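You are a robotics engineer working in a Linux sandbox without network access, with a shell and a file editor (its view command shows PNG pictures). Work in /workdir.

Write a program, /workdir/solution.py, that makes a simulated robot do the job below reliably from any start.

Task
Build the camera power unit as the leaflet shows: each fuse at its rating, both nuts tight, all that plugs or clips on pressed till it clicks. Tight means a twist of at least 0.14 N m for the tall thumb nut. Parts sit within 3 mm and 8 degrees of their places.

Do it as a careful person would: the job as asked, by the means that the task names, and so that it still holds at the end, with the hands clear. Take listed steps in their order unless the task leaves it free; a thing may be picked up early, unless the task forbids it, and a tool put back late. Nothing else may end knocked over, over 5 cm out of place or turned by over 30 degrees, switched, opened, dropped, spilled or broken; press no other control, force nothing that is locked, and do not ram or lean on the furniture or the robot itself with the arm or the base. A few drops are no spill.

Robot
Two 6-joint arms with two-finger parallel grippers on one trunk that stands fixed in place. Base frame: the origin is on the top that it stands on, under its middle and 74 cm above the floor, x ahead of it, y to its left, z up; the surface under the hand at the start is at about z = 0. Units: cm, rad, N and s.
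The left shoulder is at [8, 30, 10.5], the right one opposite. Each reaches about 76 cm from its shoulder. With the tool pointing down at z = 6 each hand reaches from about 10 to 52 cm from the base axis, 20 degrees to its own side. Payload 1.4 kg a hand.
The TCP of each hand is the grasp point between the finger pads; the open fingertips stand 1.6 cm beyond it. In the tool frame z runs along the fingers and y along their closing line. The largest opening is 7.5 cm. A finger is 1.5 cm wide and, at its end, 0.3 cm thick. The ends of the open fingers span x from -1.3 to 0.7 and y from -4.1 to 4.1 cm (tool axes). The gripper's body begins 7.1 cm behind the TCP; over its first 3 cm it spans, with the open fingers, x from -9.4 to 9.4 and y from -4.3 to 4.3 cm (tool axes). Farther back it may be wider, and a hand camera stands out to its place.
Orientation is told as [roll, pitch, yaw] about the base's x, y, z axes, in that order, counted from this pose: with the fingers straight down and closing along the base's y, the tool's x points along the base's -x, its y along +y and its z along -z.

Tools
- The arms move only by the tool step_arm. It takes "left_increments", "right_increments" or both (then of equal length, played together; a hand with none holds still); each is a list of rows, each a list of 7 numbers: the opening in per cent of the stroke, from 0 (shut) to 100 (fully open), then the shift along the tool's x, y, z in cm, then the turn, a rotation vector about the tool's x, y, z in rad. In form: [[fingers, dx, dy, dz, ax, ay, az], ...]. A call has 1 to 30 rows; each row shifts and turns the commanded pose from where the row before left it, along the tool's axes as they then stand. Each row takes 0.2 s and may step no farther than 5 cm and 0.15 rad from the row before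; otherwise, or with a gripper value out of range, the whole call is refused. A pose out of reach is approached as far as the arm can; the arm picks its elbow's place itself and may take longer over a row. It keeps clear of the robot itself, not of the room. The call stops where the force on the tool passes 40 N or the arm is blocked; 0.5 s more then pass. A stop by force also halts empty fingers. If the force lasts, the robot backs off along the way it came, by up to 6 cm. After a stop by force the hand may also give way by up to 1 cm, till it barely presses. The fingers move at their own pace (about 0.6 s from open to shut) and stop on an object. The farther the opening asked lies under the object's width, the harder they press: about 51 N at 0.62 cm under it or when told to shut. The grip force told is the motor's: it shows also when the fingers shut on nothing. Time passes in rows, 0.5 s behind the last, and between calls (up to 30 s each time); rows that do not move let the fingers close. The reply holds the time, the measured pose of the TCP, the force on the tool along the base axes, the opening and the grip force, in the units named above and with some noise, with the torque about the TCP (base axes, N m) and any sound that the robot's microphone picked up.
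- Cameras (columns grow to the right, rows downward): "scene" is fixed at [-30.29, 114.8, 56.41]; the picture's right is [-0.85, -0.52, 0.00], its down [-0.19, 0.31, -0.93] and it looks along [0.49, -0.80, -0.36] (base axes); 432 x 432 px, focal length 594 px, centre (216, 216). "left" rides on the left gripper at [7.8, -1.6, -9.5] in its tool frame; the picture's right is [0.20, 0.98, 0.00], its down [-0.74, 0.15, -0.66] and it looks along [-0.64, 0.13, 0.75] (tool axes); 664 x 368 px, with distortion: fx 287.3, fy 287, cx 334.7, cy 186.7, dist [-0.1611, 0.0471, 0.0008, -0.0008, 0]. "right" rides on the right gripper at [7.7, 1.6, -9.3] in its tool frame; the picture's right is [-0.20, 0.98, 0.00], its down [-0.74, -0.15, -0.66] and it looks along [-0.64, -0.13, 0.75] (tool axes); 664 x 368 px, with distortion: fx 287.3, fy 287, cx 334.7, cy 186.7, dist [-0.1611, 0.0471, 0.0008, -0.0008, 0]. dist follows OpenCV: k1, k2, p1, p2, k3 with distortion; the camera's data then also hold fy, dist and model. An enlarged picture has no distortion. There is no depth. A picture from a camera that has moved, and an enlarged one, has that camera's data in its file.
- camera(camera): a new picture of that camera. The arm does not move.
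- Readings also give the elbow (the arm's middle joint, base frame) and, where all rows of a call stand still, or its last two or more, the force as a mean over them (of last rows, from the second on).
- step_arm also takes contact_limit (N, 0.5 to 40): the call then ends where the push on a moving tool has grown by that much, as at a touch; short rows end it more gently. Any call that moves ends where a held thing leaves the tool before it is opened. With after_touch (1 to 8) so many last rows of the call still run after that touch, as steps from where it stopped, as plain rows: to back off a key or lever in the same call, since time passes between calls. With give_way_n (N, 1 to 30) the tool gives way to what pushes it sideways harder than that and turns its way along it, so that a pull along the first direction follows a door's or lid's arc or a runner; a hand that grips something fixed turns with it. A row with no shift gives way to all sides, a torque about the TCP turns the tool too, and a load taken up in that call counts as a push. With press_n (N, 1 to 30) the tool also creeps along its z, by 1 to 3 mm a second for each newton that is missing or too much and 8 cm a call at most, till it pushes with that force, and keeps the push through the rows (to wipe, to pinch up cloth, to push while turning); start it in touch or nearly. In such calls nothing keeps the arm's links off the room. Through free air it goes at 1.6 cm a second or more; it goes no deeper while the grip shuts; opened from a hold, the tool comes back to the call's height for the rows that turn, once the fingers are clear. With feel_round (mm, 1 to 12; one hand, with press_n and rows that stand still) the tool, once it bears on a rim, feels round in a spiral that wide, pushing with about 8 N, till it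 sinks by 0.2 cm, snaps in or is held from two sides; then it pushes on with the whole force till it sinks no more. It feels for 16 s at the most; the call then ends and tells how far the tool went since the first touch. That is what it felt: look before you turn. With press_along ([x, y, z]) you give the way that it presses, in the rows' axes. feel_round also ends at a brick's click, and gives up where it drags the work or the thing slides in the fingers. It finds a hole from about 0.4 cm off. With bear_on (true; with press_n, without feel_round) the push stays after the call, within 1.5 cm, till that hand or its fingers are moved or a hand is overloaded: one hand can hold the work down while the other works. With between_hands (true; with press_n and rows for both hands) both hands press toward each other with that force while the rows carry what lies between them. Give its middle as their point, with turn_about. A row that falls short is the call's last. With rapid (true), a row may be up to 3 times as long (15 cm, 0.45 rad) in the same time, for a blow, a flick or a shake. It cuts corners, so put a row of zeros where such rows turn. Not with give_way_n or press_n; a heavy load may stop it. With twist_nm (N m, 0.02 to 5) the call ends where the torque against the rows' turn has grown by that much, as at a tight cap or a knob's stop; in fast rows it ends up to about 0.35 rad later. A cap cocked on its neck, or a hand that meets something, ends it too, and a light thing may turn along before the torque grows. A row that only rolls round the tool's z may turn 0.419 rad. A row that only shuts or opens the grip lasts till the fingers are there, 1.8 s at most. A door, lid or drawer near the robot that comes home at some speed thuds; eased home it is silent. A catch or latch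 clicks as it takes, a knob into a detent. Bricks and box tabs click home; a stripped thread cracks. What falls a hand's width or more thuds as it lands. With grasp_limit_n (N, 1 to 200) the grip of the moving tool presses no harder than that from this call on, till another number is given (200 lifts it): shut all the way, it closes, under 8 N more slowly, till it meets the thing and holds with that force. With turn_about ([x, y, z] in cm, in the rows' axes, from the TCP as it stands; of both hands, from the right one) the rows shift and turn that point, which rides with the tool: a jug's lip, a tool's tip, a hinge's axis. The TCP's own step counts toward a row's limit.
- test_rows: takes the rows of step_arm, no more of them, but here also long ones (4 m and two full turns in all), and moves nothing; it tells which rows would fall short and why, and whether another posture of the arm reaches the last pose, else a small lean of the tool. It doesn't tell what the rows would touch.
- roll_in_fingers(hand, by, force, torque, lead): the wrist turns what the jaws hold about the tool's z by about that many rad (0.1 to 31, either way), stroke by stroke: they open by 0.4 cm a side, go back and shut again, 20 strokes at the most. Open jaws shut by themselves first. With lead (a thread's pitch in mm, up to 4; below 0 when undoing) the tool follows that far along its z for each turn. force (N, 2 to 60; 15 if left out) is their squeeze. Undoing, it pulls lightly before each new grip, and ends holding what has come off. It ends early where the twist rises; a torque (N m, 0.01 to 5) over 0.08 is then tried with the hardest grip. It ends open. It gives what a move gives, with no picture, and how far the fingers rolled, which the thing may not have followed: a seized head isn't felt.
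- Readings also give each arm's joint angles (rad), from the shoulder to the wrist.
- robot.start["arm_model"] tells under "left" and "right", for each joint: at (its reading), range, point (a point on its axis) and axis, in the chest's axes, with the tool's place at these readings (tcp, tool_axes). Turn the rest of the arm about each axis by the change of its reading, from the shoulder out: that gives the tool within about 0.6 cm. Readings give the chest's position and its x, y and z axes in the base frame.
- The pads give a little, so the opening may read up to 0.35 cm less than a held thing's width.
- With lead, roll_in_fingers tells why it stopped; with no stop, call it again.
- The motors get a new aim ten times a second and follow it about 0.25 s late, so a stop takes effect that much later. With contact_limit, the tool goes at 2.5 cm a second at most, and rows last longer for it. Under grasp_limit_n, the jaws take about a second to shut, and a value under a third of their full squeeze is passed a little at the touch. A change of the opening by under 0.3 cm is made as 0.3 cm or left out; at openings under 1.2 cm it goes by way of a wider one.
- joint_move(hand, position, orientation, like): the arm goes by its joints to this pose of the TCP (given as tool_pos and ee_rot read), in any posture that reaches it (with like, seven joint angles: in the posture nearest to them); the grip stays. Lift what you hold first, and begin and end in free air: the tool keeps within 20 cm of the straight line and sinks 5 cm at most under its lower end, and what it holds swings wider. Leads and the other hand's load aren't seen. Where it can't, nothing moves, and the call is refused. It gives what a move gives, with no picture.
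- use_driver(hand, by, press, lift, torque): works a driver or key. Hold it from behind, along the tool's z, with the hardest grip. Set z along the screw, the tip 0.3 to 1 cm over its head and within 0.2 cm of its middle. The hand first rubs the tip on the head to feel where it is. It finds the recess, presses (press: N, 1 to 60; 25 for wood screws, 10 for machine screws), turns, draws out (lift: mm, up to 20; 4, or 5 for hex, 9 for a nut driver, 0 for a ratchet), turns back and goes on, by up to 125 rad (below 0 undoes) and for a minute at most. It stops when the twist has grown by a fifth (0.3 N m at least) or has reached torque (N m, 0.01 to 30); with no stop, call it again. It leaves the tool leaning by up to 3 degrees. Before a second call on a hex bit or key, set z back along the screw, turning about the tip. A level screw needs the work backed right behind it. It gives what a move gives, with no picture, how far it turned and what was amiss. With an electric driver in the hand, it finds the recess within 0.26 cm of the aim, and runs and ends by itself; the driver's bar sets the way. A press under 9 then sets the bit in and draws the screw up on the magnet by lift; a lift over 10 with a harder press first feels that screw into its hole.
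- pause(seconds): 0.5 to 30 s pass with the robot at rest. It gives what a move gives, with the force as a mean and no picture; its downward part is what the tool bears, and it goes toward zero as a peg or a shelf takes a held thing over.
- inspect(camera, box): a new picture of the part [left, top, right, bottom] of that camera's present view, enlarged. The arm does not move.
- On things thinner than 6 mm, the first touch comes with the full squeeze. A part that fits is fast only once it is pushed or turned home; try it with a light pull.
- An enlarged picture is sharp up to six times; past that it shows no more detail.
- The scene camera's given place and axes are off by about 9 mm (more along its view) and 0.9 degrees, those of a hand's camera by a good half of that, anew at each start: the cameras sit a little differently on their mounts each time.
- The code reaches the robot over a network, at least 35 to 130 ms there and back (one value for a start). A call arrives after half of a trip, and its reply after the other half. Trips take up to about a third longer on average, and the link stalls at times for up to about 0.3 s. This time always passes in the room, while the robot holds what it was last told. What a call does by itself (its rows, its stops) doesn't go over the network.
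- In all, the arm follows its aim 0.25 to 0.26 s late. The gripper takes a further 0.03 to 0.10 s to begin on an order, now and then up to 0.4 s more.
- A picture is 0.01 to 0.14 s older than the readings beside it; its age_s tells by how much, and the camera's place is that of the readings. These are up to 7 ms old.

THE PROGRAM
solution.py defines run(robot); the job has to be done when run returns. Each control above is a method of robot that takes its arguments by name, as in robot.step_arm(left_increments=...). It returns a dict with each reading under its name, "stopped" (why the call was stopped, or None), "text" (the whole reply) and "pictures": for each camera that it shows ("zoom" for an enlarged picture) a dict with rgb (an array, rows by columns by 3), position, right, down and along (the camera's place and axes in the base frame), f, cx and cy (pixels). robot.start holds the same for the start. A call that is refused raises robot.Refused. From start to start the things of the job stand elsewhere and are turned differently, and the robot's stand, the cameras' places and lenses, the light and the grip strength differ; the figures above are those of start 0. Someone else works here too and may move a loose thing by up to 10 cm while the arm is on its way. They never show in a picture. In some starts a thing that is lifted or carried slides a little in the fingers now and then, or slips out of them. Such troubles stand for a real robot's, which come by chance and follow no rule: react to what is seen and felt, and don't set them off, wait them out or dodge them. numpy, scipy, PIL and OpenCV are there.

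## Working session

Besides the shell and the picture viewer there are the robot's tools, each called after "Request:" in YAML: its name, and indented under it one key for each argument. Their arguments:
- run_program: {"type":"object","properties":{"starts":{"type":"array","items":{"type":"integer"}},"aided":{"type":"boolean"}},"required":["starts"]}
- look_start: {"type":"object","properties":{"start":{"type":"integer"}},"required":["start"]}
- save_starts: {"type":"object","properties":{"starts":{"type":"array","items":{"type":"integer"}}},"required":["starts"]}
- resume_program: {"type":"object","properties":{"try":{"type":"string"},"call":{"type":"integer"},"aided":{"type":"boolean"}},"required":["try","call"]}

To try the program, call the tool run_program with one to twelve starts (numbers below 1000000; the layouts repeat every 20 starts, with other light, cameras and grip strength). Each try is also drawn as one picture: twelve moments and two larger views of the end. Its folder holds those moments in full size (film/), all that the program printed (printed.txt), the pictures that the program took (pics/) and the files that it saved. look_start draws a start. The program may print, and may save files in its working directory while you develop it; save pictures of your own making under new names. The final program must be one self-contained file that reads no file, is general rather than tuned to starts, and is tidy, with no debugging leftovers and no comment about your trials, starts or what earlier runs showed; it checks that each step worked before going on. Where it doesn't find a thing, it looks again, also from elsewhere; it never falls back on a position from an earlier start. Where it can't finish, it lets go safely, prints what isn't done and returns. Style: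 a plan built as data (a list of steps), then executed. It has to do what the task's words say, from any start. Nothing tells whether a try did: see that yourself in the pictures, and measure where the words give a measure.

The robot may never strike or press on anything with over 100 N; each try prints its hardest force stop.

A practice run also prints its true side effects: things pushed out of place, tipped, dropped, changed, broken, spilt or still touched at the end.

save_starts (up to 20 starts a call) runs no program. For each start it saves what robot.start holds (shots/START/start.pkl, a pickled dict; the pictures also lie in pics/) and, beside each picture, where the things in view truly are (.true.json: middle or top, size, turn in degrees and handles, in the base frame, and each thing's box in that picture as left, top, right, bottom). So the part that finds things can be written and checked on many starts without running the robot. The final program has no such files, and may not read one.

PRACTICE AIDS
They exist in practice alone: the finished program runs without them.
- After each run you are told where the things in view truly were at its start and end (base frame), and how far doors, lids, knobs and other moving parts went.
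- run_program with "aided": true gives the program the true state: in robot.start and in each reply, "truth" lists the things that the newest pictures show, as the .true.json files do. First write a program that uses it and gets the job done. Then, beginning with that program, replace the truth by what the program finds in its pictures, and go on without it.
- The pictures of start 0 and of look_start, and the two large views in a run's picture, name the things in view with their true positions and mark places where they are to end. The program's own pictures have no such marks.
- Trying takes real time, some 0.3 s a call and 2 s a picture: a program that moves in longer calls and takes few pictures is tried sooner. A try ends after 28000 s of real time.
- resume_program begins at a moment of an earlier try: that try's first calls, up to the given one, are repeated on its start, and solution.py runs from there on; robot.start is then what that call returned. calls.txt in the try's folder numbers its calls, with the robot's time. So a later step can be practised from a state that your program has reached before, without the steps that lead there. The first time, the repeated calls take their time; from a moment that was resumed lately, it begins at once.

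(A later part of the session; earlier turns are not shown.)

```bash
cd /workdir; ls; ls src dev; wc -l src/*.py
```

```text
dev
pics
runs
shots
solution.py
src
start0
v
dev:
__pycache__
a_play.py
a_play2.py
armerr.py
armfit.py
b_cand.py
b_det.py
b_plan.py
bench.pkl
brief.sh
build.py
cal_bench.py
cal_chassis.py
cal_chassis2.py
cal_chassis3.py
cal_finger.py
cal_parts.py
chassis.pkl
chassis2.pkl
chassis3.pkl
e1.py
ed.py
ex.py
kin.py
models.py
mont.py
obs.pkl
off.py
parts.json
parts0.json
pics.py
poses.py
poses12.pkl
sec.sh
show.py
sol.py
stock
stock.log
stock.py
t1.py
t2.py
t3.py
t_aid.py
t_collect.py
t_find.py
t_fric.py
t_fric2.py
t_full.py
t_glide.py
t_plan.py
t_play.py
t_rec.py
t_run.py
tools.py
win.sh

src:
a_geom.py
b_solid.py
c_bench.py
c_parts.py
d_vision.py
d_vision2.py
d_vision3.py
e_arm.py
f_move.py
g_scene.py
h_grasp.py
i_look.py
j_hands.py
k_job.py
   128 src/a_geom.py
   170 src/b_solid.py
    90 src/c_bench.py
    86 src/c_parts.py
   201 src/d_vision.py
   161 src/d_vision2.py
    30 src/d_vision3.py
   116 src/e_arm.py
   310 src/f_move.py
   191 src/g_scene.py
   233 src/h_grasp.py
   196 src/i_look.py
   378 src/j_hands.py
    31 src/k_job.py
  2321 total
```

```bash
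cd /workdir; cat dev/ed.py; cat dev/e1.py
```

```text
def sub(p,*pairs):
    p='/workdir/'+(p if '/' in p else 'src/'+p);s=open(p).read()
    for a,b in zip(pairs[::2],pairs[1::2]):
        assert s.count(a)==1,(p,a,s.count(a))
        s=s.replace(a,b)
    open(p,'w').write(s)
def span(p,a,b,new):
    """replace from a up to (not including) b"""
    p='/workdir/'+(p if '/' in p else 'src/'+p);s=open(p).read()
    assert s.count(a)==1,(p,a,s.count(a))
    i=s.index(a);j=s.index(b,i+1) if b else len(s)
    open(p,'w').write(s[:i]+new+s[j:])
from ed import *
# ---- arm
sub('f_move','''        self.clicks, self.opening, self.load, self.drift, self.gain = 0, 100.0, None, EYE, 1.0
''','''        self.opening, self.load, self.drift, self.gain = 100.0, None, EYE, 1.0
''')
sub('f_move','''        self.reply = reply
        self.clicks += bool(re.search("heard.*(snap|click)", reply["text"]))
        if said''','''        self.reply = self.scene.listen(reply)
        if said''')
sub('f_move','''    def free(self, q, room=2.0, ease=7, headroom=1.0):''','''    def free(self, q, room=2.0, ease=7, headroom=1.0, gap=None):''')
sub('f_move','''hand_points(self.gap), np.maximum''','''hand_points(self.gap if gap is None else gap), np.maximum''')
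sub('f_move','''        return float((room / (np.abs(give) + 1e-9)).min())
''','''        lag = norm((forward(q + 1e-3 * give)[0] - forward(q)[0])[:3, 3]) * 1e3
        return min(float((room / (np.abs(give) + 1e-9)).min()), MOST_LAG / lag)
''')
sub('f_move','''UPPER_LINK, FORE_LINK, WRIST_LINK =''','''MOST_LAG = 11.5  # cm that the tool may trail its aim before the arm counts as blocked
UPPER_LINK, FORE_LINK, WRIST_LINK =''')
span('f_move','        self.lead += np.clip(0.7 * (backward','    def rise(','''        self.lead += np.clip(0.6 * (backward(self.aim) - self.q - self.lead), -0.012, 0.012)
        return moved

    def glide(self, target, way=Z, start=1.2, stop=0.0):
        """Come to a target from one side in small steps, so that the joints' friction stays the same and is made up for."""
        for left in np.linspace(start, stop, round((start - stop) / 0.3) + 1):
            self.slide(shift(left * way) @ target, pace=1.5 if left == start else 0.4)

''')
sub('f_move','''            picture = self.robot.camera(camera=self.side)["pictures"][self.side]''','''            picture = self.scene.listen(self.robot.camera(camera=self.side))["pictures"][self.side]''')
sub('f_move','''            picture = self.robot.inspect(camera=self.side, box=box)["pictures"]["zoom"]''','''            picture = self.scene.listen(self.robot.inspect(camera=self.side, box=box))["pictures"]["zoom"]''')
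sub('f_move','''    def find_fingers(self):''','''    def anchor_under_load(self, expected):
        """The joints give more than they read while the tool presses: see where it is, starting from an expected pose."""
        self.drift = expected @ inv(self.linkage.tools(self.q))
        view, spread = self.look(), spread_of(EYE, (0.3, 0.3, 0.45), 0.025, apply(expected, self.point))
        around = [(TABLE, EYE), *self.scene.solids(), *self.carried()]
        found = max((fit([view], BENCH, EYE, spread * share, around) for share in (1, 0.1)), key=lambda f: f.support)
        if found.support > 0.25:
            self.drift = inv(found.at) @ self.drift

    def find_fingers(self):''')
# ---- scene
sub('g_scene','''        self.unknown, self.mistaken = 7.0, []
''','''        self.unknown, self.mistaken, self.clicks = 7.0, [], 0

    def listen(self, reply):
        """Count the clicks that the robot hears."""
        self.clicks += bool(re.search("heard.*(snap|click)", reply["text"]))
        return reply
''')
sub('g_scene','''    def hovering(self, part, at, relief):
        """How far a part at this pose is over what could bear it."""
        points = apply(at, part.kind.points)
''','''    @staticmethod
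    def hovering(part, at, relief):
        """How far a part at this pose is over what could bear it."""
        points = apply(at, part.kind.points)
        points -= 0.2 * unit((points - apply(at, part.body.middle)) * (1, 1, 0) + 1e-9)
''')
span('g_scene','        over = [at[2, 3] - holder[2, 3] for holder','    @staticmethod\n    def other_colour','''        sight, relief = (eye - middle) / max(eye[2] - middle[2], 1), self.relief(part, self.bare)
        tried = [shift(up * sight) @ at for up in sorted(np.arange(-0.8, 0.81, 0.1) / norm(sight), key=abs)]
        for other in tried:
            over = [other[2, 3] - holder[2, 3] for holder in kind.holders if self.same(kind, other, holder, 0.4, 0.3)]
            over = over[0] if over else self.hovering(part, other, relief)
            if abs(over) < 0.11:
                return shift(-over * sight) @ other
        return at

''')
# ---- parts
sub('c_parts','''[((0.52, 1.87, 0, 1.24), (0, 1))], (X, -X), (), 2, [(-0.5, y, 1.635) for y in HOLDER_Y], 0.68)''','''[((0.52, 1.87, 0, 1.24), (0, 1)), ((0.3, 1.4, -0.68, 1.24), (2,))], (X, -X), (-Z, Y, -Y), 2,
                [(-0.5, y, 1.635) for y in HOLDER_Y], 0.68)''')
# ---- hands
span('j_hands','    @staticmethod\n    def lift_clear','    # ---- seeing','''    @staticmethod
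    def lift_clear(arm, gap=None):
        """Lift a hand till it is clear of everything, also with the fingers at another gap."""
        for _ in range(3):
            if not all(arm.free(arm.posture(arm.tool)[None], 0.0, 5, 0.3, some)[0] for some in (None, gap)):
                arm.rise(1.5)

    def shove(self, part):
        """Move a part that lies too cramped to be gripped."""
        arm, tool, way = plan_shove(self.arms, part)
        self.hover(arm, shift(Z * np.ptp(apply(part.at, part.body.corners)[:, 2])) @ tool, 0)
        view, found = self.sight(arm, part, part.at, 0.15, 0.03)
        part.sure = False
        if found.support < 0.16:
            raise Trouble("it does not lie where it was seen")
        tool = shift((apply(self.scene.settled(part, found.at, view.eye), part.body.middle) - part.middle) * (1, 1, 0)) @ tool
        arm.glide(tool)
        part.at = shift(way * (1 - 0.3 / norm(way))) @ part.at
        arm.follow([arm.aim_for(shift(share * way) @ tool) for share in (0.25, 0.5, 0.75, 1)], 0.3, contact_limit=15)
        note("shoved", step_between(shift(way) @ tool, arm.tool), arm.reply[arm.side + "_ft_force"])
        arm.slide(shift(-0.2 * unit(way) + 0.2 * Z) @ arm.tool, shift(HOVER * Z) @ arm.tool)

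''')
span('j_hands','        def fitted(along, about):','        found = max((fitted(along','''        def fitted(along, about):
            spread = spread_of(at, (along, 0.05, min(along, 0.02 + along ** 2)), (0.02, about, 0.02), apply(inv(hold.at), 0.8 * Z),
                               arm.tool[:3, :3] @ turn_onto(Z, -TO_CAMERA))
            return fit([view], part.body, at, spread, around)

''')
sub('j_hands','''        self.make_room(arm)
        arm.open_to(gap)
''','''        self.make_room(arm)
        self.lift_clear(arm, gap)
        arm.open_to(gap)
''')
span('j_hands','    def take(self, hold):','        note("at part"','''    def take(self, hold):
        arm, part, grip = hold.arm, hold.part, inv(hold.at)
        roomy = self.scene.relief(part).clear(apply(hold.start @ grip, hand_points(open_gap(hold.width, True))), HAND_LEVELS)
        self.hover(arm, hold.start @ grip, open_gap(hold.width, roomy))
        view, found = self.sight(arm, part, hold.start, 0.15, (0.03, 0.03, 0.06))
        part.sure = False
        if found.support < 0.16:
            raise Trouble("it does not lie where it was seen")
        part.at = self.scene.settled(part, found.at, view.eye, False)
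        tool = part.at @ grip
        arm.glide(tool, way_out(tool), stop=-0.1)
''')
sub('j_hands','''        taker.slide(tool @ shift(-2.5 * Z))
        taker.ease_to(tool, 0.08, 3, 1.0)
''','''        taker.slide(tool @ shift(-2.5 * Z))
        taker.glide(tool, -tool[:3, 2], 0.9)
''')
sub('j_hands','''            arm.slide(shift(0.6 * Z) @ hold.goal @ inv(hold.at))
            arm.ease_to(shift(-0.03 * Z) @ hold.goal @ inv(hold.at), 0.08, 2, 0.5)
        else:
            self.insert(arm, kind.fastening if for_good else None)
        self.let_go(arm)
''','''            arm.glide(hold.goal @ inv(hold.at), Z, 0.8, -0.1)
        else:
            self.insert(arm, kind.fastening if for_good else None)
        self.let_go(arm)
        part.seated, part.pressed = for_good and kind.fastening == "click" and self.scene.clicks > clicks, False
''')
sub('j_hands','''        arm, part, kind = hold.arm, hold.part, hold.part.kind
        self.make_room(arm)''','''        arm, part, kind, clicks = hold.arm, hold.part, hold.part.kind, self.scene.clicks
        self.make_room(arm)''')
sub('j_hands','''        arm.open_to(open_gap(hold.width, False))
        arm.rise(HOVER)
''','''        arm.open_to(open_gap(hold.width, False))
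        depth = apply(hold.part.at, hold.part.body.corners)[:, 2].max() - apply(arm.tool, FINGERTIP)[2]
        arm.rise(np.clip(depth + 1, HOVER, 4.5))
''')
span('j_hands','    def line_up(self','    @staticmethod\n    def height','''    def line_up(self, arm, height, aside):
        """Let the load down to this height over its goal, by what the camera shows of both."""
        hold = arm.load
        for start, stop in ((1.2, 1.2), (0.9, 0.6), (0.3, 0.0)):
            arm.glide(shift(aside + height * Z) @ hold.goal @ inv(hold.at), Z, start, stop)
            if stop:
                found = self.take_bearing(arm)
                note("line up", round(found.support, 2), found.count, apply(found.at, hold.goal[:3, 3]) - hold.goal[:3, 3])
        note("lined up", step_between(hold.goal, arm.tool @ hold.at) - np.r_[height * Z, 0, 0, 0])

''')
span('j_hands','    def bear(self','    def screw_down','''    def bear(self, arm, level, force=0.0, stir=0.0):
        """Aim the load at a level over its goal, with more force or after circling about; gives the height that it comes to."""
        hold = arm.load
        goal = shift(max(level, -0.25) * Z) @ hold.goal
        circle = [shift(stir * math.cos(a), stir * math.sin(a), 0) @ goal @ spin(Z * 0.05 * stir * math.sin(2 * a))
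                  for a in np.arange(10 * (stir > 0)) * math.pi / 3]
        arm.follow([arm.aim_for(at @ inv(hold.at), force) for at in circle + [goal]], 1.5 if force or stir else 0.3)
        note("  bear", round(level, 2), round(force), stir, "->", step_between(hold.goal, arm.tool @ hold.at), arm.reply[arm.side + "_ft_force"])
        if not self.still_held(arm):
            raise Trouble("it slipped out of the fingers")
        return self.height(arm)

    def sink(self, arm, rest):
        """Let the load down under a light push, if it will go to the height where it should rest."""
        height, stirs = self.height(arm), [0.3, 0.55]
        while True:
            before, height = height, self.bear(arm, max(height - 0.85, rest - 0.4))
            while height > max(before - 0.4, rest + 0.25) and stirs:
                height = self.bear(arm, min(height, before) - 0.5, stir=stirs.pop(0))
            if height > before - 0.4 or height < rest + 0.2:
                return

    def has_entered(self, arm, rest):
        """Whether the load stands in its socket, at about this height.

        A picture tells poorly how far off a thing is, so the test is whether the line of sight through the load's foot
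        meets the socket. A load that bears on the rim instead shows by that how it sits in the hand.
        """
        hold, entry = arm.load, arm.load.part.kind.entry
        self.take_bearing(arm)
        at = arm.tool @ hold.at
        sight, off = unit(arm.camera[:3, 3] - at[:3, 3]), at[:3, 3] - hold.goal[:3, 3]
        misses = off - np.linspace(max(rest - 0.15, -0.1), min(rest + 0.25, entry - 0.1), 8)[:, None] * Z
        along = np.clip(misses @ sight, -0.35, 0.35)
        miss = np.linalg.norm(misses - along[:, None] * sight, axis=1).min()
        note("  stands at", step_between(hold.goal, at), "miss", round(miss, 2), "sight", sight, "rest", rest)
        if miss < (0.11 if entry - rest < 0.4 else 0.25) and self.scene.same(hold.part.kind, at, hold.goal, 9, 0.15):
            return True
        if abs(off[2] - entry) < 0.35:
            hold.at = inv(arm.tool) @ shift(np.clip(0.7 * (entry - off[2]) / max(sight[2], 0.3), -0.3, 0.3) * sight) @ at
        return False

    def push(self, arm, tool, foot):
        """Press straight down along the upright through a tool pose, ever harder and rocking about a foot, until there is a click."""
        clicks, unloaded, most, point = self.scene.clicks, arm.drift, arm.strength(), apply(tool, arm.point)
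        for force, rock in dict.fromkeys((min(force, most), rock) for force, rock in PUSHES):
            before = arm.tool
            level = shift(Z * (apply(before, arm.point) - point)[2])
            tilts = [spin(rock * (X * math.cos(a) + Y * math.sin(a))) for a in np.arange(12 * (rock > 0)) * math.pi / 5]
            aims = [arm.aim_for(level @ shift(foot) @ tilt @ shift(-foot) @ tool, force) for tilt in tilts + [EYE]]
            if not arm.follow(aims + aims[-1:], 1.5):
                return arm.reset_drift(unloaded)
            if self.scene.clicks == clicks:
                arm.anchor_under_load(before)
            off = apply(arm.tool, arm.point) - point
            note("  pushed", round(force), rock, off, rotvec(arm.tool[:3, :3] @ tool[:3, :3].T), arm.reply[arm.side + "_ft_force"])
            if self.scene.clicks > clicks or norm(off[:2]) > 0.45 or off[2] < -0.5:
                break
        arm.drift = unloaded
        arm.follow([arm.aim_for(shift(Z * (self.scene.clicks == clicks) * max(off[2], 0)) @ tool, 1.0)] * 2, 1.5)

    def insert(self, arm, fastening):
        """Put the load into its socket, and push it in as hard as the arm can with this hold."""
        hold, kind, clicks, pushes = arm.load, arm.load.part.kind, self.scene.clicks, 0
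        rest = {"click": kind.rest, "thread": THREAD_LENGTH, None: 0.0}[fastening]
        for attempt in range(6):
            self.line_up(arm, kind.entry + 0.15, RANDOM.normal(0, 0.02 * attempt, 3) * (1, 1, 0))
            self.sink(arm, rest)
            entered = self.has_entered(arm, rest)
            if entered and fastening == "click":
                self.push(arm, hold.goal @ inv(hold.at), hold.goal[:3, 3])
                pushes += 1
                if self.scene.clicks > clicks:
                    return
                entered = any(self.has_entered(arm, height) for height in (rest, 0.1)) and (pushes > 1 or arm.strength() < 28)
            if entered:
                self.bear(arm, self.height(arm), 1.0)
                return
            arm.follow([arm.aim_for(shift((kind.entry + 0.8) * Z) @ hold.goal @ inv(hold.at))], 0.5)
            if fastening == "click" and self.height(arm) < kind.entry - 0.1:
                self.bear(arm, self.height(arm), 1.0)
                return
        raise Trouble("it does not go in")

''')
sub('j_hands','''                return arm.reset_drift(unloaded)
''','''                arm.drift = unloaded
                return
''')
sub('j_hands','arm.ease_to(way[0], 0.2, 2)','''for _ in range(2):
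                if arm.slide(way[0], pace=0.7) and norm(apply(arm.tool, FINGERTIP) - apply(way[0], FINGERTIP)) < 0.25:
                    break''')
span('j_hands','        tool, clicks = tools[costs[arm].argmin()], arm.clicks',None,'''        tool, clicks = tools[costs[arm].argmin()], self.scene.clicks
        self.hover(arm, tool, 0)
        arm.glide(tool, Z, 1.2, 0.3)
        arm.follow([arm.aim_for(shift(-0.35 * Z) @ tool)], 0.3)
        part.pressed, part.sure = True, False
        self.push(arm, shift(Z * (seat - part.at)[2, 3]) @ tool, seat[:3, 3])
        arm.rise(HOVER)
        view, found = self.sight(arm, part, seat, 0.15, 0.05)
        note("pressed home", self.scene.clicks > clicks, step_between(seat, found.at))
        if self.scene.clicks == clicks and (found.support < 0.25 or not self.scene.same(part.kind, found.at, seat, 0.1, 0.04)):
            raise Trouble("it does not click")
''')
sub('j_hands','top = part.at[:3, 3] + Z * part.body.high[2]','top = seat[:3, 3] + Z * (part.body.high[2] + (part.at - seat)[2, 3])')
sub('j_hands','TRIES, PUSHES, THREAD_LENGTH, PITCH, TIGHT = 30, (14, 22, 28, 34), 0.55, 0.088, 0.25','''TRIES, THREAD_LENGTH, PITCH, TIGHT = 30, 0.55, 0.088, 0.25
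PUSHES = ((9, 0), (16, 0), (22, 0), (26, 0), (30, 0), (30, 0.05), (34, 0), (34, 0.04))  # N, and rad of rocking''')
sub('c_parts','''entry: how far it sinks from first touch to its seat;''','''entry: how far it sinks from first touch to its seat;
    rest: how much of that takes a firm push;''')
sub('c_parts','''entry=0.0, squeeze=200, fastening="click",
                 telltale=None, paint=None):
        self.body, self.entry, self.squeeze, self.fastening = Body(pieces), entry, squeeze, fastening''','''entry=0.0, rest=0.0, squeeze=200,
                 fastening="click", telltale=None, paint=None):
        self.body, self.entry, self.rest, self.squeeze, self.fastening = Body(pieces), entry, rest, squeeze, fastening''')
```

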